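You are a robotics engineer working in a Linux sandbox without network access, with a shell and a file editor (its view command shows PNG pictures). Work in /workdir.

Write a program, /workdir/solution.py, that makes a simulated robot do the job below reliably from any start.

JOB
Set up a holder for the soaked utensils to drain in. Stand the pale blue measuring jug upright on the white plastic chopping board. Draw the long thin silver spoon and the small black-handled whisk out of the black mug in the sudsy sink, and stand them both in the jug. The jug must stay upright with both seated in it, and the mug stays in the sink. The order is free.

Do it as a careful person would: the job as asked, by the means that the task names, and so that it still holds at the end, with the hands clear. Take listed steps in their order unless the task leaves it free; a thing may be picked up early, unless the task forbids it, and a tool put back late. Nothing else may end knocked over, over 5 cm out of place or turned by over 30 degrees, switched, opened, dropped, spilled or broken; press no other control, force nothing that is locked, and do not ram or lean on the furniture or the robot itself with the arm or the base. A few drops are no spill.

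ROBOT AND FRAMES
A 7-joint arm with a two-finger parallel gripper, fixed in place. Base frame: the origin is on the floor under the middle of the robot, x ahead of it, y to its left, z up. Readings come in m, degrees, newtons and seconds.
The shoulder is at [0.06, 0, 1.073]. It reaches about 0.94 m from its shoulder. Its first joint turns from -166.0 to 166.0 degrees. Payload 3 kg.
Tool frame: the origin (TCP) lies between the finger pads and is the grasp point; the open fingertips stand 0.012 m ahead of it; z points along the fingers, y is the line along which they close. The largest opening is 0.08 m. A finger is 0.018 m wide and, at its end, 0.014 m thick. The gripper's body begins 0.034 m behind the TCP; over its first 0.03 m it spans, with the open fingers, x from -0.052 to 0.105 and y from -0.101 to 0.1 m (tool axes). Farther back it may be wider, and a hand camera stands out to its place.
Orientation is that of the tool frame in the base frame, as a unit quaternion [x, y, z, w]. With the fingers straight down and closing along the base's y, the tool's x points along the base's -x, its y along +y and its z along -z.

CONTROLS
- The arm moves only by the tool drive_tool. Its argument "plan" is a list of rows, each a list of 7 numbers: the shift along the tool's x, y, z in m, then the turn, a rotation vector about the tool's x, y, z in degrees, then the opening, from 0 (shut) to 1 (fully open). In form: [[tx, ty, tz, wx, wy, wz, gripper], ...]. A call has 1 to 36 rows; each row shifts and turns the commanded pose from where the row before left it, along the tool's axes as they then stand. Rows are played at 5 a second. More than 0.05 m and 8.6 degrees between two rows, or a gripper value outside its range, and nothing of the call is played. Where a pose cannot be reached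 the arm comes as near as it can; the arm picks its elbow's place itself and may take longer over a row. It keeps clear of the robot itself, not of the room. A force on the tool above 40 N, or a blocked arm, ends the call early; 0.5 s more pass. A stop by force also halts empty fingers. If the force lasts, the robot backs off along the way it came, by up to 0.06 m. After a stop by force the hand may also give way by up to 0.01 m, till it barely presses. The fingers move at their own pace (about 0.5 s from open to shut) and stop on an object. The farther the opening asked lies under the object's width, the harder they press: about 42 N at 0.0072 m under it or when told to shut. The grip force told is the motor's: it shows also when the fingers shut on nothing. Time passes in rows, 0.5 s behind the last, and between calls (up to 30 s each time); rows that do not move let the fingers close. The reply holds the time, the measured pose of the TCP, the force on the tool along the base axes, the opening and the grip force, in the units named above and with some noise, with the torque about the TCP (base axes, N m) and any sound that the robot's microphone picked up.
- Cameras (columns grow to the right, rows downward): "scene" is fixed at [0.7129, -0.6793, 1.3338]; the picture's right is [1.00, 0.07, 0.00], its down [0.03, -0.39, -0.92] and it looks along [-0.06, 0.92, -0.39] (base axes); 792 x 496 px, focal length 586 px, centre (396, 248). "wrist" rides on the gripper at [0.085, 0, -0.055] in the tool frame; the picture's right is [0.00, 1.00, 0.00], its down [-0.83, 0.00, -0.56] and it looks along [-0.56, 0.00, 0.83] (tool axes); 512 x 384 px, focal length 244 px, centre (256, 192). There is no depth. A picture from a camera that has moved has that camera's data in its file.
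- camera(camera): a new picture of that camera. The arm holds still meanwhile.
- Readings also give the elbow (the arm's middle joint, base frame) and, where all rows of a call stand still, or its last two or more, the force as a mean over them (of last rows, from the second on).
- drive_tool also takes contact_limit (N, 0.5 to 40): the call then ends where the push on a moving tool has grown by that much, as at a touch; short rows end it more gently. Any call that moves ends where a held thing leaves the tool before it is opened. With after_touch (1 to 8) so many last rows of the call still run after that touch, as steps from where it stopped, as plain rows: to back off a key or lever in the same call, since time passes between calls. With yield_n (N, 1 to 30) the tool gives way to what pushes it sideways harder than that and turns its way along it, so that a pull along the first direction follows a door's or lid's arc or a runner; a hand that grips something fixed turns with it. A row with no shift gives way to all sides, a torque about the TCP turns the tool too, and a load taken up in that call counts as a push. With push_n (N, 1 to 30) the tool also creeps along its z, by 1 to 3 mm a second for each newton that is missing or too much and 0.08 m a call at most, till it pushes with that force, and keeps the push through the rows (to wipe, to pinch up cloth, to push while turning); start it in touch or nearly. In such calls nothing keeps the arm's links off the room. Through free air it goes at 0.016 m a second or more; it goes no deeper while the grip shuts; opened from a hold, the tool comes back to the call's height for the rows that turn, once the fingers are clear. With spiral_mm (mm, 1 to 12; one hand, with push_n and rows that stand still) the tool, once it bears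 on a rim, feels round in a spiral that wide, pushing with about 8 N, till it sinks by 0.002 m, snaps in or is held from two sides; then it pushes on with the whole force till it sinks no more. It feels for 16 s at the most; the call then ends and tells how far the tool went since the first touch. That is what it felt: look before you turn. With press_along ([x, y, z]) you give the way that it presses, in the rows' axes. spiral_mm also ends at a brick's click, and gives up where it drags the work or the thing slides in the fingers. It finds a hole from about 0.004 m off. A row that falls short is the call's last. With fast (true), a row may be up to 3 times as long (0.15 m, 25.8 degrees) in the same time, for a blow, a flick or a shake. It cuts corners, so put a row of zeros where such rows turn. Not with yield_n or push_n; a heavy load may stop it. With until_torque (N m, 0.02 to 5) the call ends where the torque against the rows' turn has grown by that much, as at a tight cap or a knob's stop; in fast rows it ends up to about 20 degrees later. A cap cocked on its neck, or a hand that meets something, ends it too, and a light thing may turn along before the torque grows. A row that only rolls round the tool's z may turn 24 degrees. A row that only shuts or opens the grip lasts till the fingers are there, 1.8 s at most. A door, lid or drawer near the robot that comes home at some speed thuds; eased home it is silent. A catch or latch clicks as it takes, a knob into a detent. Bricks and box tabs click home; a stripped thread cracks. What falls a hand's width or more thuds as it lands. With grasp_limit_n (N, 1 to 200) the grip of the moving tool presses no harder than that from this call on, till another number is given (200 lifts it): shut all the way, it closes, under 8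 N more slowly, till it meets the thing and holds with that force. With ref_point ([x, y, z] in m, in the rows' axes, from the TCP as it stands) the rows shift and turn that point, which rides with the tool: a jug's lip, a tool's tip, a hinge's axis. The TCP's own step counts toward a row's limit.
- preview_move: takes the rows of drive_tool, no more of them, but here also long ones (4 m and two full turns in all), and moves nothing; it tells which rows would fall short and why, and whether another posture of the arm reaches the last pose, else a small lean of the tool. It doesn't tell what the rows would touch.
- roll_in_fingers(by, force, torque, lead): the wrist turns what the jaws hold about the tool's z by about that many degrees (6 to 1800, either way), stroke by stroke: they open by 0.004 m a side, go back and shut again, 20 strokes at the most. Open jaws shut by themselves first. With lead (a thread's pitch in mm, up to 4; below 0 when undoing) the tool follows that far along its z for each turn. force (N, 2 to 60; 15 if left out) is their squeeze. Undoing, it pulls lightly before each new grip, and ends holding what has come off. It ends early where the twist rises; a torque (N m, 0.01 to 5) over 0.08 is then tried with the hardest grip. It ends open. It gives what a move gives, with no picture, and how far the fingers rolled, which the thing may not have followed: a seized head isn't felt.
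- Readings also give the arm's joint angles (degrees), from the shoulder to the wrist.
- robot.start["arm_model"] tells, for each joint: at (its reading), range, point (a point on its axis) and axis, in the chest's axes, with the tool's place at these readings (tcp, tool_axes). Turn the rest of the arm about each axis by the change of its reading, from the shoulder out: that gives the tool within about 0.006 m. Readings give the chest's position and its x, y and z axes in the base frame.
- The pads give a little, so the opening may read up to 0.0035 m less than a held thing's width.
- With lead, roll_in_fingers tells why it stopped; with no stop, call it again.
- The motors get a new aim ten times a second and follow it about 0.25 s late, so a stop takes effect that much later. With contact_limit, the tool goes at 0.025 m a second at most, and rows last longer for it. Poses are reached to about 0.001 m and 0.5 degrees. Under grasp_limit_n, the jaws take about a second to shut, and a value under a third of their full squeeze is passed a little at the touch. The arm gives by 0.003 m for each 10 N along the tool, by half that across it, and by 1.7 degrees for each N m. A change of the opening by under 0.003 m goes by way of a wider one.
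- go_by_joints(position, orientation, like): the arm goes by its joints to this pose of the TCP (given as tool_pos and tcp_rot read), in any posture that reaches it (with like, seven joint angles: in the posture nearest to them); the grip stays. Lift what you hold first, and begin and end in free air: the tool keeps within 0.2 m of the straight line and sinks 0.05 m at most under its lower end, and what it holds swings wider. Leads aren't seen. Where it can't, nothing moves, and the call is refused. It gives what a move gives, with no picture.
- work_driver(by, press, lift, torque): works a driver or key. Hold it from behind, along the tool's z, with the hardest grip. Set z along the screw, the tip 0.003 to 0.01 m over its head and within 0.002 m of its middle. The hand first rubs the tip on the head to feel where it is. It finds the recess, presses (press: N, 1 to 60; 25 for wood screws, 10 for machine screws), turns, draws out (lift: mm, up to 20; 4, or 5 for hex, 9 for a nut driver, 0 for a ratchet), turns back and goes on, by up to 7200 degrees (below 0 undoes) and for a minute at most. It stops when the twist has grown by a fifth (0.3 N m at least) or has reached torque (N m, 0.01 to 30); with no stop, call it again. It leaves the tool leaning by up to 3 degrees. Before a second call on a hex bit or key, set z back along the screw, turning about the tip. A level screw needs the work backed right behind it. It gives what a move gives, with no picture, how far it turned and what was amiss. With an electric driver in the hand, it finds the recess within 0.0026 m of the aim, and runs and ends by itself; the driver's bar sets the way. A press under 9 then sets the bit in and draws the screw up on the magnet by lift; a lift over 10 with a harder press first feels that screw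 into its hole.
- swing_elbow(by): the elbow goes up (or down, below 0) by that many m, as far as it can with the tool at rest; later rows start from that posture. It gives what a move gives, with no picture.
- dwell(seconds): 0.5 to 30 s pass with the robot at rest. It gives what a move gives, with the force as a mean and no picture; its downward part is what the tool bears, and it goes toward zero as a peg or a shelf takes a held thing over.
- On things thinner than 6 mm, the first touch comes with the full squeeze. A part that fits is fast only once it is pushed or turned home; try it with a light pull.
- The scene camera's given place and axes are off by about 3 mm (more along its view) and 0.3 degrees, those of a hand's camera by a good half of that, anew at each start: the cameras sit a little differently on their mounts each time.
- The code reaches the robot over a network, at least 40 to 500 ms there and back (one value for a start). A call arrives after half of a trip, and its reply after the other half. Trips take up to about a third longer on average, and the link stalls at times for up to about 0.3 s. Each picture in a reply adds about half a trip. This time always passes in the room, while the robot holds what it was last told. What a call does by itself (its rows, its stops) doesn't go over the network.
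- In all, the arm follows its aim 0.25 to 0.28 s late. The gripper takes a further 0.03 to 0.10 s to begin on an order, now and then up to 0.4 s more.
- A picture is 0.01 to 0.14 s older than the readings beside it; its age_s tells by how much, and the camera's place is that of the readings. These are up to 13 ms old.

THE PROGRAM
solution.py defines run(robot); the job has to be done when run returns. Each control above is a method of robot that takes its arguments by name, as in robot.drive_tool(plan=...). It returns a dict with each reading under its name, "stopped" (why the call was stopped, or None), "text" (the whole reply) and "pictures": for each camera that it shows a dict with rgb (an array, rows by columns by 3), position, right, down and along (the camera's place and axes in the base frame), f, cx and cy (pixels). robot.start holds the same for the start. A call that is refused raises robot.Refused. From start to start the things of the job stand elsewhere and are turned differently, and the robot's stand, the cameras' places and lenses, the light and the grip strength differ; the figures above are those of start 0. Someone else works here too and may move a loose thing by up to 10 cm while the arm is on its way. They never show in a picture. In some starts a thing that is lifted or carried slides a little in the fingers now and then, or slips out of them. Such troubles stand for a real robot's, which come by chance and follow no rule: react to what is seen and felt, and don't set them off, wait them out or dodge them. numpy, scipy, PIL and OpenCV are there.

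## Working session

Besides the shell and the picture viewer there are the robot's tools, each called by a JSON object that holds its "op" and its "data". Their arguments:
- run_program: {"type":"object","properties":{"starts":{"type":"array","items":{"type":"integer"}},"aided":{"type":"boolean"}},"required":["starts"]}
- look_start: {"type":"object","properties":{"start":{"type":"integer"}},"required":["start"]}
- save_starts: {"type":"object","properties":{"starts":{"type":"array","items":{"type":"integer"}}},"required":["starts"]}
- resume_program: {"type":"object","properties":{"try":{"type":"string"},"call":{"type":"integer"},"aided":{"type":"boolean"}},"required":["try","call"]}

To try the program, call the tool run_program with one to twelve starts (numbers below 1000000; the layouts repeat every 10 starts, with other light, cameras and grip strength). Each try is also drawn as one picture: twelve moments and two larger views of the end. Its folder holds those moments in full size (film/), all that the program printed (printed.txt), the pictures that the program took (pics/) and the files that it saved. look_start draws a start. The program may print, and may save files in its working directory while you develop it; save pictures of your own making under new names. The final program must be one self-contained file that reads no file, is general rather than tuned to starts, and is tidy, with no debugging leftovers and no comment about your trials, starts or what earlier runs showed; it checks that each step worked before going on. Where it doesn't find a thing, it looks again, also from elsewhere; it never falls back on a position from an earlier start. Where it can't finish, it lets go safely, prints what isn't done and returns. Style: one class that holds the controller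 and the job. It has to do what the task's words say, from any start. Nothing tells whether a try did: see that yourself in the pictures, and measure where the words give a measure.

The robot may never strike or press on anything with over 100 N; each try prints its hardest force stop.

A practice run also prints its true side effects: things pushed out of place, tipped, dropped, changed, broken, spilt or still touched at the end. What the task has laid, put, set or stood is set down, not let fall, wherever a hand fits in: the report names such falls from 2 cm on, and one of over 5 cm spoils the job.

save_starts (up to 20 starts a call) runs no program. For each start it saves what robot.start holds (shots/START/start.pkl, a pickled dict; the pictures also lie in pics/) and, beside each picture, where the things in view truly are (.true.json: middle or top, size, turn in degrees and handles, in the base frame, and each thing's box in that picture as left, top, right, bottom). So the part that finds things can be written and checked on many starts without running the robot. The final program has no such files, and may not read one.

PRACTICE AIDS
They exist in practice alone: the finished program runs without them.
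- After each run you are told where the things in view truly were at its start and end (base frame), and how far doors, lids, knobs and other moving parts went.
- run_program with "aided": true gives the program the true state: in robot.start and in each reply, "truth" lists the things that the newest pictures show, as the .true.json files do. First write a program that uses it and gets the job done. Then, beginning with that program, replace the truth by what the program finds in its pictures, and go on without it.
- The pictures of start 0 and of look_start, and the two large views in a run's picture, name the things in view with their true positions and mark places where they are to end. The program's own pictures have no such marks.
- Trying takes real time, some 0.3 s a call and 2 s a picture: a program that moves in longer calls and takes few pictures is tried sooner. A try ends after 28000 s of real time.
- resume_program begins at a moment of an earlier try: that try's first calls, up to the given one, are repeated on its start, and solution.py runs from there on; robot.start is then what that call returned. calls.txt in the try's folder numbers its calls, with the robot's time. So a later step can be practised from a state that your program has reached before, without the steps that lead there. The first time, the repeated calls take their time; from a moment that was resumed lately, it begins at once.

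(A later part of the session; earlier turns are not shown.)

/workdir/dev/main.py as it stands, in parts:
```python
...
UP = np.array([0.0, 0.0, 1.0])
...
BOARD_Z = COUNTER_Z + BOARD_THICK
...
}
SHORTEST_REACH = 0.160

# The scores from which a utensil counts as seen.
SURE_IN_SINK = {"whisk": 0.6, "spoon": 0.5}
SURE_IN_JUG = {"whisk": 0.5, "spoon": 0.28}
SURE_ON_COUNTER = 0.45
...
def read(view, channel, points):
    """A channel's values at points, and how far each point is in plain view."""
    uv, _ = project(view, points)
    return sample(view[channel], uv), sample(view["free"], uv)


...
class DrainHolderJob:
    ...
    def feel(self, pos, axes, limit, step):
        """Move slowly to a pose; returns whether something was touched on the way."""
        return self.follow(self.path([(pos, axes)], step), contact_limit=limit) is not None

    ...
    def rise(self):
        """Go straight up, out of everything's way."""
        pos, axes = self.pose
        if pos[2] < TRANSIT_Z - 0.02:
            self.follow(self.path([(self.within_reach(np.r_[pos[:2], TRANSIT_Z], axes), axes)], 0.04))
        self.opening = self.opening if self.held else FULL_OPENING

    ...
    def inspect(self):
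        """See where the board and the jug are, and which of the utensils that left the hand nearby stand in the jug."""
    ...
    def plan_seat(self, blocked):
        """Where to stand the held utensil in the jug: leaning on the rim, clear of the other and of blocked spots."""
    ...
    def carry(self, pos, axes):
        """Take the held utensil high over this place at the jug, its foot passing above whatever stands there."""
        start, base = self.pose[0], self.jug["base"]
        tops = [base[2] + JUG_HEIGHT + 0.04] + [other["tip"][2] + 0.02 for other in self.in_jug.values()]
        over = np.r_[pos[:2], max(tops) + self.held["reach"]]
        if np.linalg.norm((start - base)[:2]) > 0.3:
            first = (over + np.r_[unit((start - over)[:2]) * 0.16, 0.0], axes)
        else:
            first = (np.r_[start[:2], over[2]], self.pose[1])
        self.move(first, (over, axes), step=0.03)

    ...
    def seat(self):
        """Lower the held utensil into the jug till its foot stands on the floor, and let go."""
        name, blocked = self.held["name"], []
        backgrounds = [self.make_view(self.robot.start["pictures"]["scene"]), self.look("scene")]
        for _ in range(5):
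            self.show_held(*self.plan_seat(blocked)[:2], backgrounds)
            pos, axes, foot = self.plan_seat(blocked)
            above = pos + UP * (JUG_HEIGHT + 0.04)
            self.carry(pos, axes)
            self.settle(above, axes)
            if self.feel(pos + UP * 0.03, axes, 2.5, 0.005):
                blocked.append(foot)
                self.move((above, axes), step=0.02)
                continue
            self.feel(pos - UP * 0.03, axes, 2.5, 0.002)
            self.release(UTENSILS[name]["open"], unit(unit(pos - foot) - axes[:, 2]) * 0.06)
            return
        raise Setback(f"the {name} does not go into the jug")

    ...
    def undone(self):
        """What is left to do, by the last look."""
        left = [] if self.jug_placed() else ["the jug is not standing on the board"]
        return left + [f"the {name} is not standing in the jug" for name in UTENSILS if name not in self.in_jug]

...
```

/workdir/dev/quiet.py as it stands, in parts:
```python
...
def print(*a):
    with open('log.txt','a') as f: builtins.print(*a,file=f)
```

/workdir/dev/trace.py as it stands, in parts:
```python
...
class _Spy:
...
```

View /workdir/runs/039_start208/film.png

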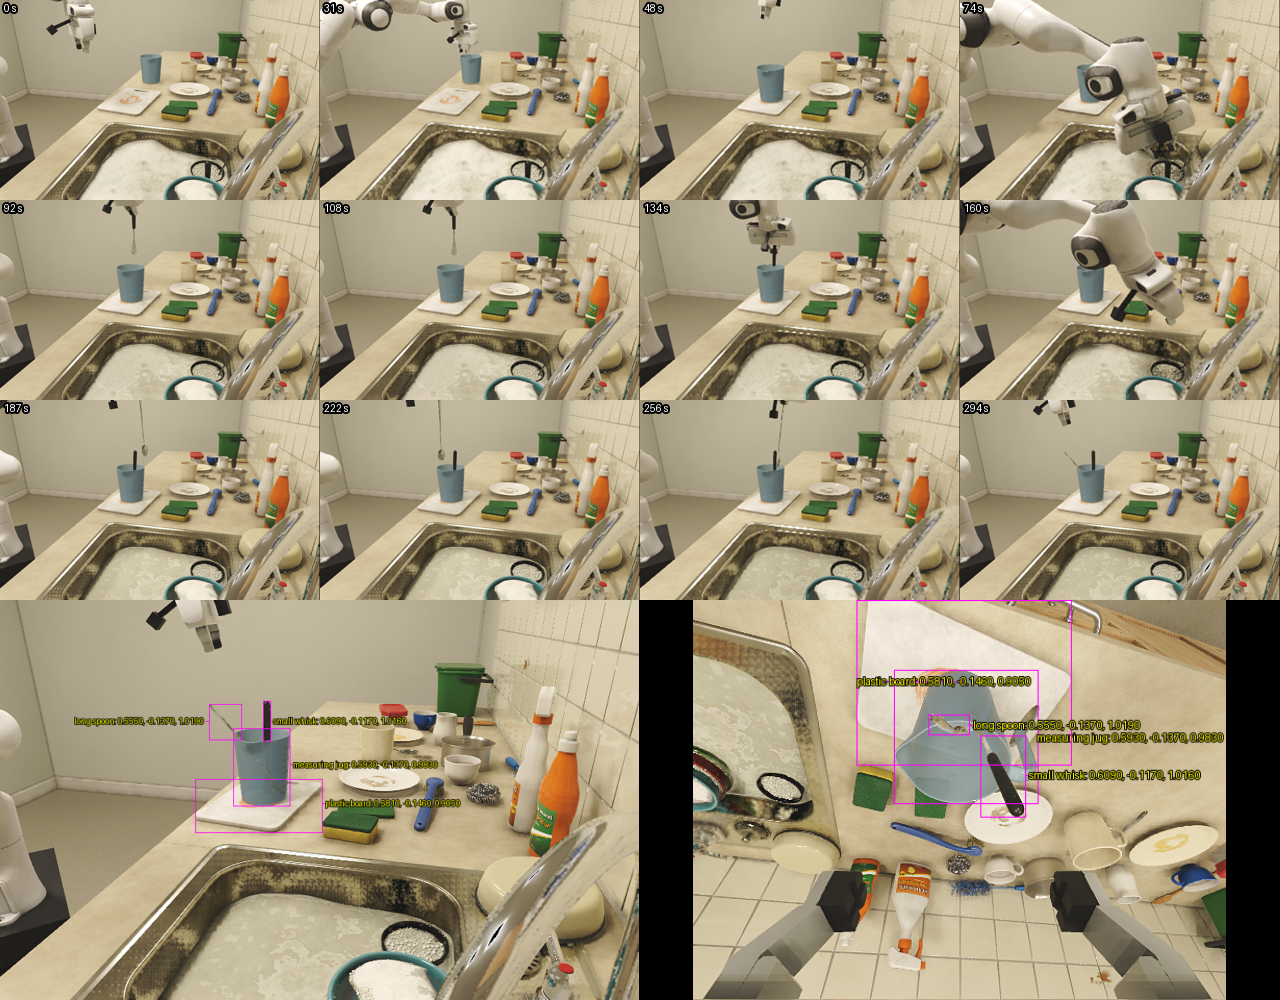

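```bash
cd /workdir; ls runs/039_start208 runs/039_start208/film; cat runs/039_start208/printed.txt; sed -n 95,165p runs/039_start208/calls.txt | cut -c1-220; cat dev/mont.py
```

```text
runs/039_start208:
calls.txt
film
film.png
pics
printed.txt
solution.py

runs/039_start208/film:
00_0s.png
01_31s.png
02_48s.png
03_74s.png
04_92s.png
05_108s.png
06_134s.png
07_160s.png
08_187s.png
09_222s.png
10_256s.png
11_294s.png
Looking again, as the jug seems to have been moved.
Looking again, as the jug seems to have been moved.
Looking again, as the spoon does not go into the jug.
Looking again, as the spoon has slipped out of the fingers.
Done: the jug stands on the board with the whisk and the spoon in it.
95 150.5 s camera
96 154.9 s drive_tool
97 155.0 s camera
98 157.4 s drive_tool
99 157.5 s camera
100 159.7 s drive_tool
101 159.8 s camera
102 162.7 s drive_tool
103 162.8 s camera
104 164.9 s drive_tool
105 166.1 s swing_elbow
106 166.2 s camera
107 169.8 s drive_tool
108 173.2 s drive_tool
109 174.2 s drive_tool
110 179.5 s drive_tool
111 180.9 s drive_tool
112 181.1 s camera
113 186.5 s drive_tool
114 186.6 s camera
115 189.8 s drive_tool
116 191.3 s drive_tool
117 198.1 s drive_tool
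118 200.3 s drive_tool
119 203.2 s drive_tool
120 203.2 s camera
121 206.7 s drive_tool
122 208.3 s drive_tool
123 209.2 s drive_tool
124 216.3 s drive_tool
125 218.5 s drive_tool
126 221.9 s drive_tool
127 222.1 s camera
128 226.1 s drive_tool
129 227.7 s drive_tool
130 234.5 s drive_tool
131 236.7 s drive_tool
132 240.6 s drive_tool
133 240.8 s camera
134 244.5 s drive_tool
135 245.9 s drive_tool
136 246.8 s drive_tool
137 253.4 s drive_tool
138 255.4 s drive_tool
139 258.6 s drive_tool
140 258.6 s camera
141 262.1 s drive_tool
142 263.6 s drive_tool
143 270.3 s drive_tool
144 272.5 s drive_tool
145 275.0 s go_by_joints
146 276.6 s go_by_joints
147 278.1 s drive_tool
148 278.2 s camera
149 280.6 s drive_tool
150 280.7 s camera
151 282.7 s drive_tool
152 282.8 s camera
153 284.7 s drive_tool
154 284.8 s camera
155 288.3 s drive_tool
156 289.2 s swing_elbow
157 289.3 s camera
158 290.9 s drive_tool
159 291.8 s swing_elbow
160 291.9 s camera
161 293.8 s drive_tool
162 293.9 s camera
import sys,cv2,numpy as np
def mont(files,out,cols,scale=1):
    ims=[cv2.imread(f) for f in files]
    h=max(i.shape[0] for i in ims); w=max(i.shape[1] for i in ims)
    rows=(len(ims)+cols-1)//cols
    M=np.zeros((rows*h,cols*w,3),np.uint8)
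    for k,i in enumerate(ims):
        M[k//cols*h:k//cols*h+i.shape[0],k%cols*w:k%cols*w+i.shape[1]]=i
        cv2.putText(M,files[k][-28:],(k%cols*w+3,k//cols*h+14),0,0.45,(0,255,255),1)
    if scale!=1: M=cv2.resize(M,None,fx=scale,fy=scale,interpolation=cv2.INTER_AREA if scale<1 else cv2.INTER_CUBIC)
    cv2.imwrite(out,M)
if __name__=='__main__':
    mont(sys.argv[4:],sys.argv[1],int(sys.argv[2]),float(sys.argv[3]))
```

```bash
cd /workdir; ls runs/039_start208/pics | grep -v json | tail -30; python3 - <<'E'
import cv2,glob,numpy as np
fs=sorted(glob.glob('runs/039_start208/pics/*scene.png'))
print(fs)
E
```

```text
081_scene.png
083_scene.png
086_wrist.png
089_wrist.png
091_wrist.png
093_wrist.png
094_scene.png
096_scene.png
106_wrist.png
108_wrist.png
110_wrist.png
113_wrist.png
115_wrist.png
117_wrist.png
120_wrist.png
122_wrist.png
125_wrist.png
133_scene.png
135_scene.png
142_scene.png
150_scene.png
157_scene.png
165_scene.png
174_wrist.png
176_wrist.png
178_wrist.png
180_wrist.png
184_wrist.png
187_wrist.png
189_wrist.png
['runs/039_start208/pics/000_scene.png', 'runs/039_start208/pics/067_scene.png', 'runs/039_start208/pics/070_scene.png', 'runs/039_start208/pics/081_scene.png', 'runs/039_start208/pics/083_scene.png', 'runs/039_start208/pics/094_scene.png', 'runs/039_start208/pics/096_scene.png', 'runs/039_start208/pics/133_scene.png', 'runs/039_start208/pics/135_scene.png', 'runs/039_start208/pics/142_scene.png', 'runs/039_start208/pics/150_scene.png', 'runs/039_start208/pics/157_scene.png', 'runs/039_start208/pics/165_scene.png']
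```

```bash
cd /workdir; python3 - <<'E'
import cv2,glob,numpy as np
ims=[]
for n in (135,142,150,157,165):
    im=cv2.imread(f'runs/039_start208/pics/{n}_scene.png')[0:280,240:420]
    im=cv2.resize(im,None,fx=2,fy=2,interpolation=cv2.INTER_CUBIC); cv2.putText(im,str(n),(3,20),0,0.7,(0,0,255),2); ims.append(im)
cv2.imwrite('dev/m1.png',np.hstack(ims))
E
cat dev/build.sh; cat dev/trace.py | head -80
```

```text
#!/bin/sh
cd /workdir; cat dev/main.py dev/trace.py > solution.py; python3 -c "import ast;ast.parse(open('solution.py').read())"


# ---- development tracing
import functools as _ft, time as _tm
def _fmt(x):
    if isinstance(x, dict):
        if 'light' in x: return 'view'
        return '{' + ' '.join(f'{k}={_fmt(v)}' for k, v in x.items()) + '}'
    if isinstance(x, np.ndarray):
        if x.shape == (3, 3): return 'z' + str(np.round(x[:, 2], 2).tolist()) + 'y' + str(np.round(x[:, 1], 2).tolist())
        return str(np.round(x, 4).tolist()) if x.size < 8 else f'arr{x.shape}'
    if isinstance(x, (list, tuple)): return '(' + ' '.join(_fmt(v) for v in x[:9]) + ')'
    if isinstance(x, (float, np.floating)): return f'{x:.4g}'
    return str(x)
def _log(*a):
    with open('log.txt', 'a') as f: print(*a, file=f)
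def _wrap(name):
    f = getattr(DrainHolderJob, name)
    if isinstance(vars(DrainHolderJob)[name], staticmethod): f = (lambda h: lambda self, *a, **k: h(*a, **k))(f)
    @_ft.wraps(f)
    def g(self, *a, **k):
        t = _tm.process_time()
        try: r = f(self, *a, **k)
        except Exception as e:
            _log(' ', name, 'RAISED', repr(e)); raise
        _log(' ', name, *[x for x in a if isinstance(x, str)], '->', _fmt(r), f'[{_tm.process_time()-t:.1f}s]')
        return r
    setattr(DrainHolderJob, name, g)
for _n in list(vars(DrainHolderJob)):
    if _n.startswith(('find_', 'plan_', 'measure_')) or _n in ('check_jug', 'hop', 'grip', 'draw', 'pick_up', 'seat', 'move_jug', 'inspect', 'advance'): _wrap(_n)
class _Spy:
    def __init__(s, r): s.r = r; s.start = r.start; s.Refused = r.Refused; s.n = 0
    def __getattr__(s, n):
        def f(**k):
            s.n += 1
            r = getattr(s.r, n)(**k)
            if n == 'camera': _log(s.n, 'camera', k['camera'])
            elif 'tool_pos' in r:
                _log(s.n, n, len(k.get('plan', [])), {a: b for a, b in k.items() if a in ('contact_limit', 'grasp_limit_n')} or '', 't', r['time_s'], r['tool_pos'], 'F', r['ft_force'], 'T', r['wrist_torque'], 'o', r['opening'], r['finger_force'], 'q', [round(x) for x in r['joint angles']], r['stopped'] or '', [l for l in r['text'].split('\n') if 'sound' in l or 'heard' in l or 'short' in l] or '')
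            else: _log(s.n, n, r['text'])
            return r
        return f
def run(robot):
    DrainHolderJob(_Spy(robot)).run()
```

View /workdir/dev/m1.png

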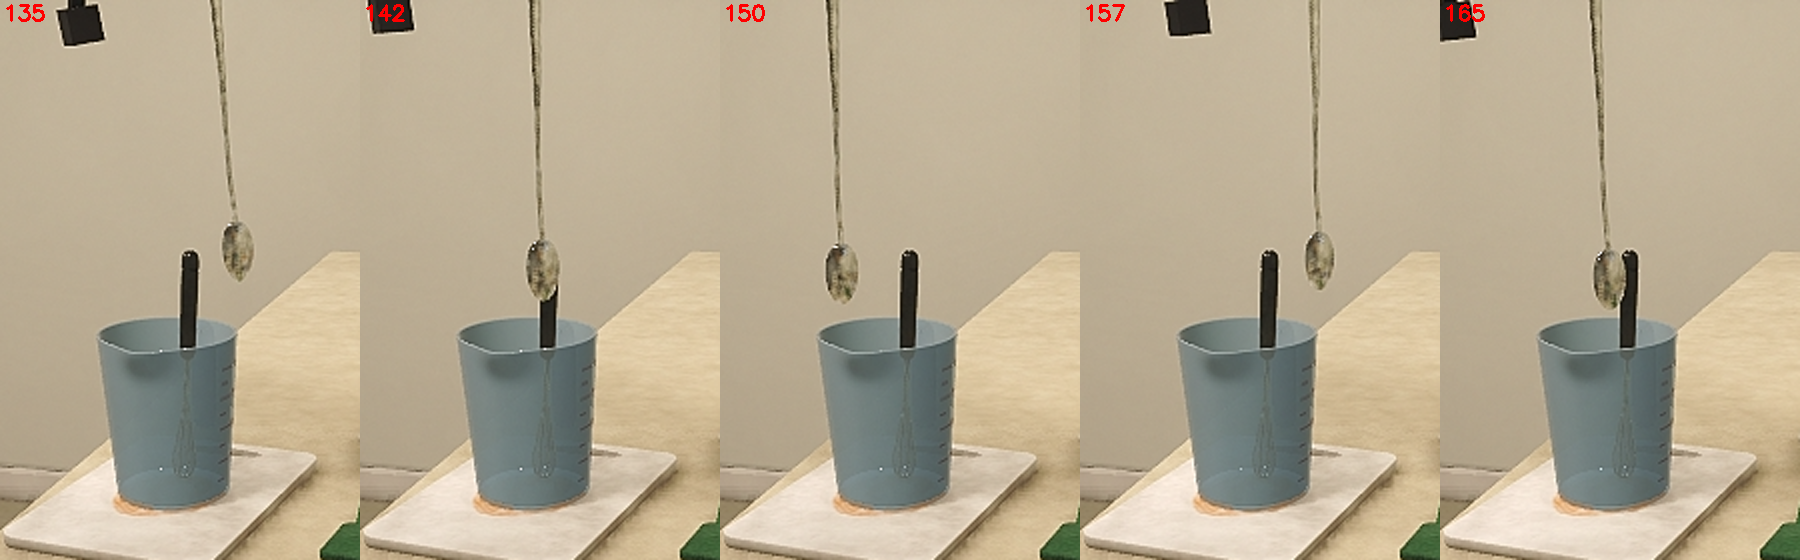

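```bash
cd /workdir; sh dev/build.sh; tail -3 solution.py
```

```text
        return f
def run(robot):
    DrainHolderJob(_Spy(robot)).run()
```

{"op": "run_program", "data": {"starts": [208], "aided": false}}

```text
start 208: the program ran to its end; ended at 249 s after 149 calls; force stops 0; side effects: none; picture: runs/040_start208/film.png
truly, at the start (base frame, m): measuring jug middle [0.816, 0.079, 0.972], turned 61.0 degrees; plastic board middle [0.581, -0.146, 0.905], turned 38.0 degrees; long spoon middle [0.609, -0.674, 0.87], turned 157.0 degrees; small whisk middle [0.555, -0.666, 0.845], turned 39.0 degrees; sponge middle [0.647, -0.385, 0.916]
truly, at the end (base frame, m): measuring jug middle [0.593, -0.137, 0.983], turned 38.0 degrees; plastic board middle [0.581, -0.146, 0.905], turned 38.0 degrees; long spoon middle [0.541, -0.182, 1.032], turned 15.0 degrees; small whisk middle [0.611, -0.12, 1.016], turned -137.0 degrees
truly, parts that move: hot tap turns from 0 (shut) to 80 (open) degrees: 0 at the start, 0 to 0 on the way, 0 at the end; tap spout turns from -50 (shut) to 50 (open) degrees: 50 at the start, 50 to 50 on the way, 50 at the end; cold tap turns from 0 (shut) to 80 (open) degrees: 0 at the start, 0 to 0 on the way, 0 at the end
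Looking again, as the jug seems to have been moved.
Looking again, as the jug seems to have been moved.
Looking again, as the jug seems to have been moved.
Done: the jug stands on the board with the whisk and the spoon in it.
```

```bash
cd /workdir; cat > solution.py <<'E'
def run(robot):
    print(robot.start["text"][:900])
    r = robot.camera(camera="scene")
    print([t for t in r.get("truth", []) if "spoon" in str(t) or "whisk" in str(t)])
    r = robot.camera(camera="wrist")
    print([t for t in r.get("truth", []) if "spoon" in str(t) or "whisk" in str(t)])
E
grep -n "spoon" runs/040_start208/log.txt | cut -c1-250 | tail; tail -60 runs/040_start208/log.txt | cut -c1-230 | head -42
```

```text
101:  find_standing spoon -> {foot=[0.5775, -0.6536, 0.7508] axis=[0.2734, -0.1494, 0.9502] tip=[0.6464, -0.6913, 0.9902] score=0.7258} [0.5s]
197:  find_standing spoon -> {foot=[0.5787, -0.6579, 0.7495] axis=[0.2693, -0.1257, 0.9548] tip=[0.6466, -0.6896, 0.9901] score=0.7464} [0.6s]
198:  plan_draw spoon -> ([0.6374, -0.6853, 0.9576] z[0.42, -0.63, -0.65]y[0.76, 0.64, -0.13] 65) [0.2s]
202:  grip spoon -> True [0.0s]
205:  draw spoon -> None [0.2s]
238:  find_standing spoon -> {foot=[0.6082, -0.1607, 0.9128] axis=[-0.4433, -0.1401, 0.8853] tip=[0.4965, -0.196, 1.1359] score=0.4884} [0.5s]
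  find_jug -> {base=[0.585, -0.1505, 0.911] handle=36 score=0.4706} [0.2s]
  find_standing whisk -> {foot=[0.5949, -0.1377, 0.9145] axis=[0.158, 0.1537, 0.9754] tip=[0.6273, -0.1062, 1.1145] score=0.9742} [0.4s]
  inspect -> None [1.9s]
113 drive_tool 11  t 183.4 [0.5083, -0.3386, 1.327] F [0.0, 0.9, -0.4] T [0.02, 0.02, -0.03] o 0.0796 0.0 q [-34, 20, -4, 51, 2, 122, -1]  
114 camera wrist
115 drive_tool 8  t 185.9 [0.5103, -0.5548, 1.1385] F [0.3, -1.5, -0.1] T [0.01, -0.01, 0.0] o 0.0796 0.1 q [-43, 25, -10, 77, 5, 71, -3]  
116 camera wrist
  find_mug -> {rim=[0.5775, -0.6415, 0.8498] score=0.8935} [0.1s]
117 drive_tool 7  t 188.2 [0.5284, -0.637, 1.0514] F [-0.3, 0.2, 0.9] T [0.02, 0.01, -0.03] o 0.0796 0.0 q [-61, 36, 6, 76, 22, 50, -60]  
118 camera wrist
119 drive_tool 7  t 191.3 [0.548, -0.6024, 1.047] F [-0.7, 0.0, 0.1] T [0.0, 0.01, -0.01] o 0.0796 0.1 q [-41, 30, -12, 90, 11, 33, -6]  
120 camera wrist
121 drive_tool 7  t 193.6 [0.5804, -0.5927, 1.0477] F [0.3, 0.6, -1.0] T [0.02, 0.02, 0.01] o 0.0796 0.0 q [-22, 40, -33, 76, 0, 49, 49]  
122 swing_elbow 0  t 194.7 [0.5804, -0.5926, 1.0475] F [-0.3, 0.5, 0.2] T [0.0, 0.02, -0.01] o 0.0796 0.0 q [-28, 38, -24, 77, -8, 49, 53]  
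123 camera wrist
  find_mug -> {rim=[0.5786, -0.6411, 0.8505] score=0.851} [0.1s]
  find_standing spoon -> {foot=[0.5787, -0.6579, 0.7495] axis=[0.2693, -0.1257, 0.9548] tip=[0.6466, -0.6896, 0.9901] score=0.7464} [0.6s]
  plan_draw spoon -> ([0.6374, -0.6853, 0.9576] z[0.42, -0.63, -0.65]y[0.76, 0.64, -0.13] 65) [0.2s]
124 drive_tool 10  t 198.5 [0.6156, -0.6539, 0.9894] F [0.5, -0.8, 0.5] T [0.02, -0.02, -0.01] o 0.0299 0.1 q [-44, 48, -9, 80, -12, 4, 11]  
125 drive_tool 10 {'contact_limit': 3.5} t 201.2 [0.6374, -0.6849, 0.9586] F [-0.3, 0.0, 0.2] T [-0.01, 0.02, 0.0] o 0.0299 0.0 q [-47, 59, -6, 63, -11, 8, 9]  
126 drive_tool 1 {'grasp_limit_n': 200} t 202.2 [0.6375, -0.6848, 0.9585] F [-0.3, 0.2, -0.5] T [0.02, -0.04, 0.02] o 0.0024 43.9 q [-47, 59, -6, 63, -11, 8, 9]  
  grip spoon -> True [0.0s]
127 drive_tool 23 {'contact_limit': 8.0} t 207.4 [0.6373, -0.6867, 1.073] F [-0.7, 0.1, 0.3] T [-0.02, -0.04, -0.05] o 0.0024 43.9 q [-49, 51, -1, 62, -13, 19, 7]  
128 drive_tool 4  t 208.8 [0.6347, -0.6861, 1.1669] F [-0.5, -0.5, -0.8] T [-0.07, 0.02, -0.02] o 0.0024 44.4 q [-50, 47, 0, 54, -10, 30, 3]  
  draw spoon -> None [0.2s]
129 camera scene
  plan_seat -> ([0.57, -0.202, 1.1304] z[0.67, 0.68, -0.3]y[-0.7, 0.71, 0.08] [0.5791, -0.1696, 0.915]) [0.7s]
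130 drive_tool 20  t 214.7 [0.569, -0.2013, 1.3525] F [0.5, 0.3, -0.1] T [-0.01, -0.01, -0.01] o 0.0024 44.2 q [-75, -37, 39, 125, 80, 42, -67]  
131 camera scene
  find_jug -> {base=[0.5885, -0.1195, 0.911] handle=28 score=0.6564} [0.2s]
  check_jug -> None [0.3s]
  measure_held -> 67 [0.1s]
  plan_seat -> ([0.57, -0.202, 1.1304] z[0.67, 0.69, -0.26]y[-0.7, 0.71, 0.08] [0.5791, -0.1696, 0.915]) [0.9s]
132 drive_tool 8  t 218.6 [0.5701, -0.2025, 1.3536] F [-0.9, 0.0, 0.1] T [-0.03, 0.02, -0.02] o 0.0024 43.8 q [-65, -11, 20, 109, 78, 89, -94]  
133 drive_tool 4  t 220.1 [0.5695, -0.2022, 1.3152] F [-0.4, -0.5, -0.3] T [0.02, 0.02, 0.0] o 0.0024 44.0 q [-65, -10, 20, 113, 78, 88, -99]  
134 drive_tool 31 {'contact_limit': 2.5} t 226.9 [0.5692, -0.2014, 1.1599] F [0.4, -0.3, -1.3] T [0.01, 0.04, 0.03] o 0.0024 43.3 q [-61, -4, 20, 126, 79, 80, -116]  
135 drive_tool 30 {'contact_limit': 2.5} t 230.4 [0.5691, -0.2025, 1.1361] F [0.2, -0.7, 1.0] T [-0.06, -0.02, -0.01] o 0.0024 44.6 q [-61, -2, 20, 127, 79, 79, -119] stopped in row 14: the force on the tool changed by as much as 
136 drive_tool 1 {'grasp_limit_n': 200} t 231.4 [0.5691, -0.2024, 1.136] F [0.1, 0.8, -0.4] T [0.0, 0.0, 0.01] o 0.0302 0.0 q [-61, -2, 20, 127, 79, 79, -119]  
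137 drive_tool 5  t 233.1 [0.5431, -0.2325, 1.1821] F [0.2, 0.1, 0.7] T [0.03, -0.02, 0.01] o 0.0302 0.0 q [-63, -5, 16, 124, 76, 86, -114]  
  seat -> None [2.4s]
  advance -> True [5.6s]
138 drive_tool 2  t 234.1 [0.5444, -0.2327, 1.2496] F [0.4, -0.1, 0.5] T [-0.02, 0.0, 0.0] o 0.0302 0.1 q [-62, -8, 14, 119, 76, 89, -107]  
```

{"op": "resume_program", "data": {"try": "039_start208", "call": 117, "aided": true}}

```text
start 208: the program ran to its end; ended at 200 s after 2 calls; force stops 0; side effects: long spoon is still touched; picture: runs/041_start208/film.png
truly, at the start (base frame, m): measuring jug middle [0.816, 0.079, 0.972], turned 61.0 degrees; plastic board middle [0.581, -0.146, 0.905], turned 38.0 degrees; long spoon middle [0.609, -0.674, 0.87], turned 157.0 degrees; small whisk middle [0.555, -0.666, 0.845], turned 39.0 degrees; sponge middle [0.647, -0.385, 0.916]
truly, at the end (base frame, m): measuring jug middle [0.592, -0.136, 0.983], turned 45.0 degrees; plastic board middle [0.581, -0.146, 0.905], turned 38.0 degrees; long spoon middle [0.595, -0.191, 1.042], turned 137.0 degrees; small whisk middle [0.611, -0.12, 1.016], turned -135.0 degrees; sponge middle [0.647, -0.385, 0.916]; scouring pad middle [0.742, -0.311, 0.905]; side plate middle [0.877, -0.191, 0.91], turned -135.0 degrees; dish brush middle [0.866, -0.371, 0.92], turned 37.0 degrees
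truly, parts that move: top kitchen drawer slides from 0 (shut) to 475 (open) mm: 0 at the start, 0 to 0 on the way, 0 at the end; second kitchen drawer slides from 0 (shut) to 475 (open) mm: 0 at the start, 0 to 0 on the way, 0 at the end; hot tap turns from 0 (shut) to 80 (open) degrees: 0 at the start, 0 to 0 on the way, 0 at the end; tap spout turns from -50 (shut) to 50 (open) degrees: 50 at the start, 50 to 50 on the way, 50 at the end
time_s: 199.8
tool_pos: [0.6006, -0.2047, 1.1639]
tcp_rot: [-0.179, 0.836, 0.193, 0.482]
ft_force: [0.3, 0.8, 1.0]
wrist_torque: [0.0, 0.03, 0.0]
opening: 0.0018
finger_force: 43.9
joint angles: [-68.1, -8.1, 33.0, 125.3, 77.1, 62.4, -99.8]
elbow: [0.1111, -0.0076, 1.3951]
joints allow a turn about the tool's z of: [210.0, -100.0]
chest position: [0.0, -0.0, 1.073]
chest axes: [[1.0, 0.0, 0.0], [0.0, 1.0, 0.0], [0.0, 0.0, 1.0]]
stopped in row 31: the force on the tool changed by as much as was asked; the commanded pose now lies on the row's line, as far along as the tool got
[{'name': 'long spoon', 'centre': [0.595, -0.191, 1.042], 'size': [0.255, 0.027, 0.012], 'yaw': 137.0, 'tilt': 84, 'foot_top_z': [0.914, 1.169]}, {'name': 'small whisk', 'centre': [0.611, -0.12, 1.016], 'size': [0.206, 0.023, 0.023], 'yaw': -135.0, 'tilt': 84, 'foot_top_z': [0.912, 1.121]}]
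[{'name': 'long spoon', 'centre': [0.595, -0.191, 1.042], 'size': [0.255, 0.027, 0.012], 'yaw': 137.0, 'tilt': 84, 'foot_top_z': [0.914, 1.169]}, {'name': 'small whisk', 'centre': [0.611, -0.12, 1.016], 'size': [0.206, 0.023, 0.023], 'yaw': -135.0, 'tilt': 84, 'foot_top_z': [0.912, 1.121]}]
```

```bash
cd /workdir; cp dev/main.py solution.py; python3 - <<'E'
import glob,re
import numpy as np
out=[]
for f in sorted(glob.glob('runs/0*/log.txt')):
    L=open(f).read().split('\n'); plan=None; name=None
    for i,l in enumerate(L):
        m=re.match(r'\s+grip (\w+) -> True',l)
        if m: name=m.group(1)
        m=re.match(r'\s+plan_seat.*-> \(\[([^\]]*)\]',l)
        if m: plan=[float(x) for x in m.group(1).split(',')]
        m=re.match(r"(\d+) drive_tool (\d+) \{'contact_limit': 2.5\} t [\d.]+ \[([^\]]*)\] F \[([^\]]*)\]",l)
        if m and plan and 'stopped' in l:
            z=float(m.group(3).split(',')[2])
            nxt=L[i+1]
            out.append((f[5:-8],name,round((z-plan[2])*1000,1),'release' if 'grasp_limit' in nxt else 'BLOCKED',m.group(4)))
for n in ('whisk','spoon'):
    h=np.array([o[2] for o in out if o[1]==n and o[3]=='release'])
    print(n,len(h),np.percentile(h,[0,5,25,50,75,90,95,98,100]).round(1))
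for o in out:
    if o[3]=='BLOCKED' or o[2]>14: print(o)
E
```

```text
whisk 72 [-17.3  -6.3  -4.   -1.8   0.3   7.2  11.8  13.5  17.4]
spoon 67 [-7.6 -3.2 -0.6  0.8  2.5  5.9 10.2 14.5 19.6]
('009_start10', 'whisk', -3.6, 'BLOCKED', '-0.9, -1.3, 0.3')
('009_start10', 'spoon', -4.2, 'BLOCKED', '0.6, 0.1, 0.6')
('009_start11', 'whisk', 2.1, 'BLOCKED', '-0.2, 0.7, 0.6')
('009_start11', 'spoon', -2.2, 'BLOCKED', '0.2, 0.5, 0.5')
('009_start12', 'whisk', -3.9, 'BLOCKED', '-0.5, -0.3, 0.4')
('009_start12', 'spoon', -3.3, 'BLOCKED', '0.6, -0.1, 0.5')
('009_start13', 'whisk', -0.8, 'BLOCKED', '0.6, 0.2, -0.1')
('009_start13', 'spoon', -3.5, 'BLOCKED', '0.6, 1.3, 0.6')
('009_start14', 'whisk', -2.8, 'BLOCKED', '0.3, -0.1, 0.3')
('009_start14', 'spoon', -4.5, 'BLOCKED', '0.0, -1.0, 0.7')
('009_start15', 'whisk', -0.4, 'BLOCKED', '0.6, 1.1, 0.8')
('009_start15', 'spoon', 1.2, 'BLOCKED', '-0.5, 0.0, -0.1')
('009_start16', 'whisk', -2.6, 'BLOCKED', '0.0, -1.1, 1.2')
('009_start16', 'spoon', 4.3, 'BLOCKED', '0.6, 1.1, 0.1')
('009_start17', 'whisk', -4.7, 'BLOCKED', '-0.7, -0.3, 1.3')
('009_start17', 'spoon', -1.7, 'BLOCKED', '-0.9, 0.3, 0.8')
('009_start18', 'whisk', 6.4, 'BLOCKED', '1.2, 0.1, 1.0')
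('009_start18', 'spoon', -1.8, 'BLOCKED', '0.6, -1.0, 0.9')
('009_start2', 'whisk', -4.2, 'BLOCKED', '-1.4, -0.5, 0.5')
('009_start2', 'spoon', -7.3, 'BLOCKED', '0.9, -0.1, 0.6')
('009_start6', 'whisk', 0.3, 'BLOCKED', '-0.3, 0.4, -0.5')
('009_start6', 'spoon', -3.3, 'BLOCKED', '-0.4, -0.3, 0.2')
('011_start19', 'whisk', 0.7, 'BLOCKED', '-0.3, 0.8, 0.1')
('011_start19', 'spoon', -4.2, 'BLOCKED', '-0.1, -0.3, -0.3')
('011_start40', 'whisk', 1.3, 'BLOCKED', '0.0, 0.5, 0.0')
('011_start40', 'spoon', -2.8, 'BLOCKED', '0.8, 0.0, -0.1')
('011_start41', 'whisk', -5.7, 'BLOCKED', '-0.3, 0.6, 0.4')
('011_start41', 'spoon', -2.7, 'BLOCKED', '0.0, 0.2, 0.3')
('011_start42', 'whisk', -0.3, 'BLOCKED', '0.6, 0.9, 1.0')
('011_start42', 'spoon', 11.3, 'BLOCKED', '-0.7, 0.8, 0.0')
('011_start43', 'whisk', 2.1, 'BLOCKED', '0.8, -0.1, 0.7')
('011_start43', 'spoon', -1.6, 'BLOCKED', '0.0, -0.2, 0.5')
('011_start44', 'whisk', -0.8, 'BLOCKED', '0.1, 0.4, 0.3')
('011_start44', 'spoon', -1.9, 'BLOCKED', '-1.0, 0.0, 1.0')
('011_start45', 'whisk', 18.0, 'BLOCKED', '-0.4, 0.6, -0.1')
('011_start45', 'spoon', -4.4, 'BLOCKED', '-0.1, 0.4, 1.3')
('011_start46', 'whisk', -1.9, 'BLOCKED', '-0.2, 0.7, -0.2')
('011_start46', 'spoon', -0.5, 'BLOCKED', '0.5, -0.9, 1.6')
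('011_start47', 'whisk', 0.7, 'BLOCKED', '-0.7, 0.2, -0.4')
('011_start47', 'spoon', -2.7, 'BLOCKED', '0.1, -0.7, -0.2')
('011_start48', 'whisk', 3.3, 'BLOCKED', '0.0, 0.8, -0.1')
('011_start48', 'spoon', -2.9, 'BLOCKED', '-0.7, 2.0, 0.9')
('011_start49', 'whisk', -3.9, 'BLOCKED', '0.2, -0.2, 0.4')
('011_start49', 'spoon', -2.6, 'BLOCKED', '-0.9, 0.2, 0.3')
('011_start50', 'whisk', -0.8, 'BLOCKED', '-0.1, -0.5, 0.5')
('011_start50', 'spoon', -0.3, 'BLOCKED', '0.0, -0.5, 0.4')
('016_start35', 'whisk', 146.8, 'BLOCKED', '0.8, 0.4, 0.3')
('016_start38', 'whisk', 156.0, 'BLOCKED', '-0.2, 0.4, 0.2')
('016_start38', 'whisk', 152.9, 'BLOCKED', '0.0, 0.0, -1.3')
('016_start38', 'whisk', 17.4, 'release', '0.0, -0.9, 0.4')
('034_start111', 'spoon', 14.8, 'release', '-0.2, 0.2, 1.5')
('036_start148', 'spoon', 19.6, 'release', '-0.6, -0.6, -0.2')
```

```bash
cd /workdir; python3 - <<'E'
s=open('dev/main.py').read()
def rep(a,b):
    global s
    assert s.count(a)==1,a
    s=s.replace(a,b)
rep('''SHORTEST_REACH = 0.160
''','''SHORTEST_REACH = 0.160

# A utensil may have slid down in the fingers, so a touch this far above its planned seat is still the jug's floor.
SEAT_SLACK = 0.050
''')
rep('''if self.feel(pos + UP * 0.03, axes, 2.5, 0.005):
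                blocked''','''if self.feel(pos + UP * SEAT_SLACK, axes, 2.5, 0.005):
                blocked''')
rep('''[other["tip"][2] + 0.02 for other in self.in_jug.values()]''','''[other["tip"][2] + 0.03 for other in self.in_jug.values()]''')
open('dev/main.py','w').write(s)
E
diff dev/main_v7.py dev/main.py
cat dev/main.py dev/trace.py > solution.py; cat >> solution.py <<'E'

def run(robot):
    job = DrainHolderJob(_Spy(robot))
    job.opening = 0.0
    job.board = {"top": np.array([0.581, -0.146, BOARD_Z]), "heading": 38.0, "score": 1}
    job.jug = {"base": np.array([0.584, -0.146, BOARD_Z]), "handle": 44.0, "score": 1}
    job.mug = {"rim": np.array([0.5786, -0.6411, 0.8505]), "score": 1}
    job.in_jug = {"whisk": {"foot": np.array([0.5949, -0.1377, 0.9145]), "axis": np.array([0.158, 0.1537, 0.9754]), "tip": np.array([0.6273, -0.1062, 1.1145])}}
    job.left_hand_at["whisk"] = job.jug["base"]
    job.held = {"name": "spoon", "angle": 65.0, "reach": 0.218, "source": job.pose}
    job.seat()
    job.rise()
    job.inspect()
    print(job.undone())
E
```

```text
40a41,43
> # A utensil may have slid down in the fingers, so a touch this far above its planned seat is still the jug's floor.
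> SEAT_SLACK = 0.050
> 
1037c1040
<         tops = [base[2] + JUG_HEIGHT + 0.04] + [other["tip"][2] + 0.02 for other in self.in_jug.values()]
---
>         tops = [base[2] + JUG_HEIGHT + 0.04] + [other["tip"][2] + 0.03 for other in self.in_jug.values()]
1066c1069
<             if self.feel(pos + UP * 0.03, axes, 2.5, 0.005):
---
>             if self.feel(pos + UP * SEAT_SLACK, axes, 2.5, 0.005):
```

{"op": "resume_program", "data": {"try": "039_start208", "call": 112}}

```text
start 208: the program ran to its end; ended at 221 s after 22 calls; force stops 0; side effects: none; picture: runs/042_start208/film.png
truly, at the start (base frame, m): measuring jug middle [0.816, 0.079, 0.972], turned 61.0 degrees; plastic board middle [0.581, -0.146, 0.905], turned 38.0 degrees; long spoon middle [0.609, -0.674, 0.87], turned 157.0 degrees; small whisk middle [0.555, -0.666, 0.845], turned 39.0 degrees; sponge middle [0.647, -0.385, 0.916]
truly, at the end (base frame, m): measuring jug middle [0.592, -0.137, 0.983], turned 45.0 degrees; plastic board middle [0.581, -0.146, 0.905], turned 38.0 degrees; long spoon middle [0.544, -0.188, 1.035], turned 23.0 degrees; small whisk middle [0.612, -0.12, 1.016], turned -135.0 degrees
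truly, parts that move: top kitchen drawer slides from 0 (shut) to 475 (open) mm: 0 at the start, 0 to 0 on the way, 0 at the end; second kitchen drawer slides from 0 (shut) to 475 (open) mm: 0 at the start, 0 to 0 on the way, 0 at the end; hot tap turns from 0 (shut) to 80 (open) degrees: 0 at the start, 0 to 0 on the way, 0 at the end; tap spout turns from -50 (shut) to 50 (open) degrees: 50 at the start, 50 to 50 on the way, 50 at the end
[]
```

View /workdir/runs/039_start203/film.png

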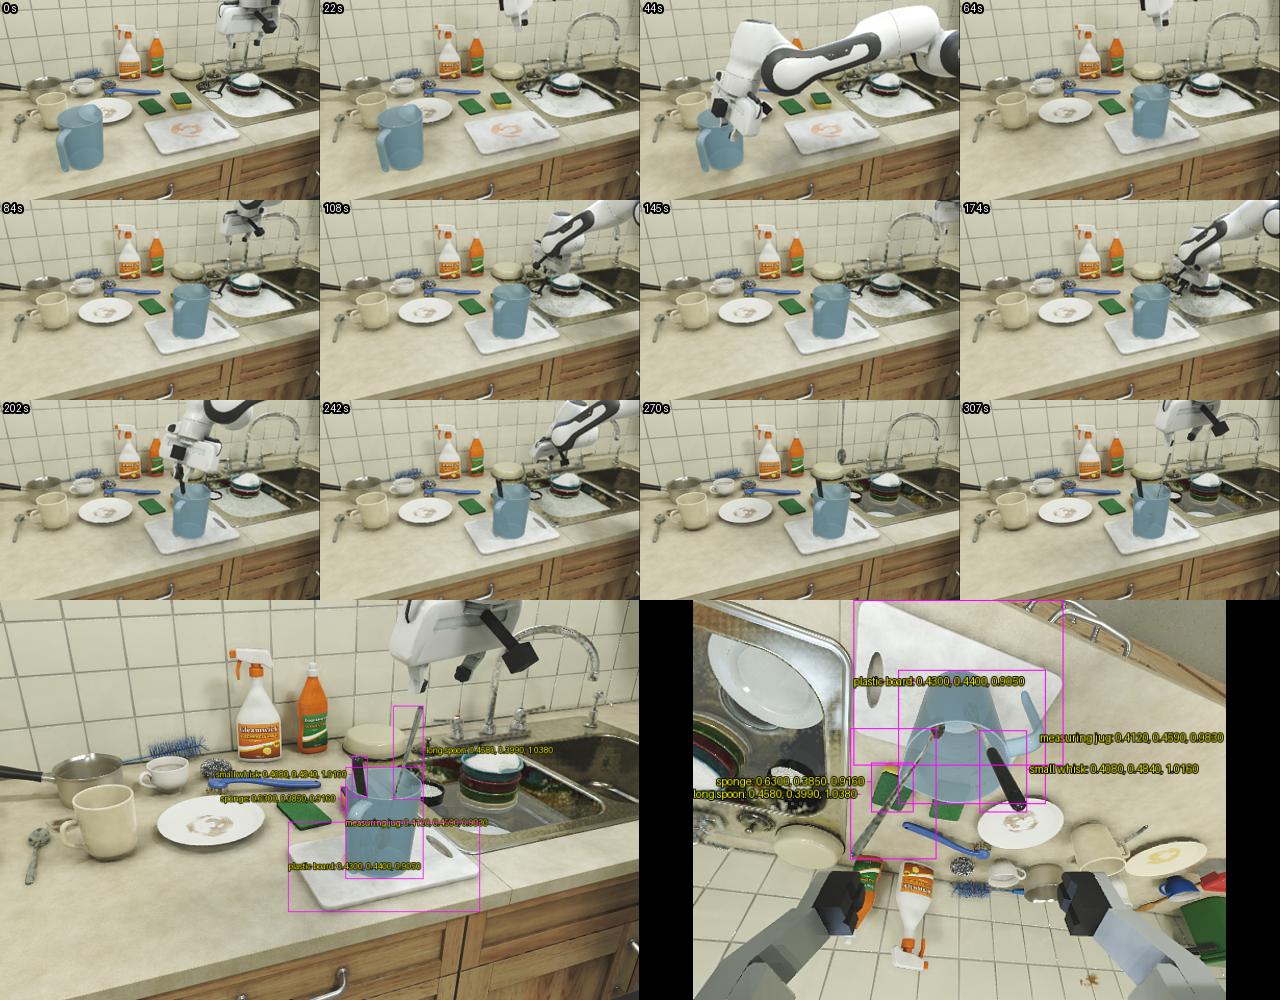

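```bash
cd /workdir; head -22 runs/042_start208/log.txt | cut -c1-230; cp dev/main.py dev/main_v8.py; cp dev/main.py solution.py; cmp solution.py dev/main.py && echo clean
```

```text
1 camera scene
  plan_seat -> ([0.5685, -0.2015, 1.1304] z[0.67, 0.68, -0.3]y[-0.7, 0.71, 0.08] [0.5776, -0.1691, 0.915]) [0.8s]
2 drive_tool 20  t 188.7 [0.5682, -0.1987, 1.3597] F [0.1, -0.1, -0.5] T [0.03, 0.02, -0.04] o 0.0019 44.3 q [-72, -36, 38, 125, 76, 40, -65]  
3 camera scene
  find_jug -> {base=[0.5885, -0.1195, 0.911] handle=28 score=0.6585} [0.3s]
  check_jug -> None [0.3s]
  measure_held -> 63.25 [0.1s]
  plan_seat -> ([0.5685, -0.2015, 1.1304] z[0.66, 0.68, -0.33]y[-0.7, 0.71, 0.08] [0.5776, -0.1691, 0.915]) [0.7s]
4 drive_tool 8  t 192.4 [0.568, -0.2036, 1.3637] F [-0.3, -0.5, -1.2] T [-0.03, -0.03, -0.04] o 0.0019 43.5 q [-64, -10, 19, 105, 74, 89, -91]  
5 drive_tool 5  t 194.0 [0.5693, -0.2011, 1.3142] F [0.5, 0.1, -0.8] T [0.01, 0.01, -0.03] o 0.0019 43.8 q [-63, -11, 19, 112, 75, 86, -97]  
6 drive_tool 27 {'contact_limit': 2.5} t 200.1 [0.5683, -0.202, 1.1809] F [-0.1, -0.7, 0.7] T [-0.01, -0.02, 0.0] o 0.002 44.0 q [-60, -6, 18, 124, 76, 80, -112]  
7 drive_tool 36 {'contact_limit': 2.5} t 202.8 [0.5676, -0.2017, 1.1636] F [-0.7, 0.2, 0.1] T [0.03, 0.0, 0.01] o 0.002 43.9 q [-60, -5, 18, 125, 76, 79, -114] stopped in row 11: the force on the tool changed by as much as was ask
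8 drive_tool 1 {'grasp_limit_n': 200} t 203.9 [0.5675, -0.2017, 1.1636] F [-0.7, 0.2, 0.7] T [0.04, 0.0, -0.01] o 0.0297 0.0 q [-60, -5, 18, 125, 76, 79, -114]  
9 drive_tool 5  t 205.5 [0.5432, -0.2313, 1.2101] F [-0.3, 0.0, 0.4] T [-0.05, -0.01, 0.04] o 0.0297 0.0 q [-62, -7, 15, 121, 73, 86, -110]  
  seat -> None [2.4s]
10 drive_tool 1  t 206.3 [0.5423, -0.2303, 1.2509] F [-0.2, -0.4, 0.3] T [0.02, 0.02, -0.02] o 0.0297 0.1 q [-61, -9, 14, 118, 73, 88, -105]  
11 drive_tool 15  t 209.9 [0.5668, -0.1417, 1.2621] F [-0.6, 0.1, 0.3] T [-0.04, -0.04, -0.02] o 0.0799 0.0 q [-61, 3, 47, 86, -2, 101, 1]  
12 swing_elbow 0  t 210.9 [0.5674, -0.1424, 1.2615] F [-0.8, -1.0, -1.2] T [0.0, -0.03, 0.04] o 0.0799 0.0 q [-61, 3, 46, 86, -2, 101, 1]  
13 camera wrist
  find_board -> {top=[0.583, -0.148, 0.911] heading=37.5 score=0.7966} [0.5s]
14 drive_tool 7  t 213.5 [0.4942, -0.173, 1.2382] F [-0.1, 0.1, -0.2] T [0.04, -0.03, -0.01] o 0.0799 0.1 q [-60, -27, 28, 121, 24, 76, -55]  
15 swing_elbow 0  t 214.8 [0.4941, -0.1726, 1.2377] F [-0.8, -0.2, -0.2] T [0.02, 0.02, 0.02] o 0.0799 0.0 q [-46, -25, 17, 121, 18, 73, -50]  
clean
```

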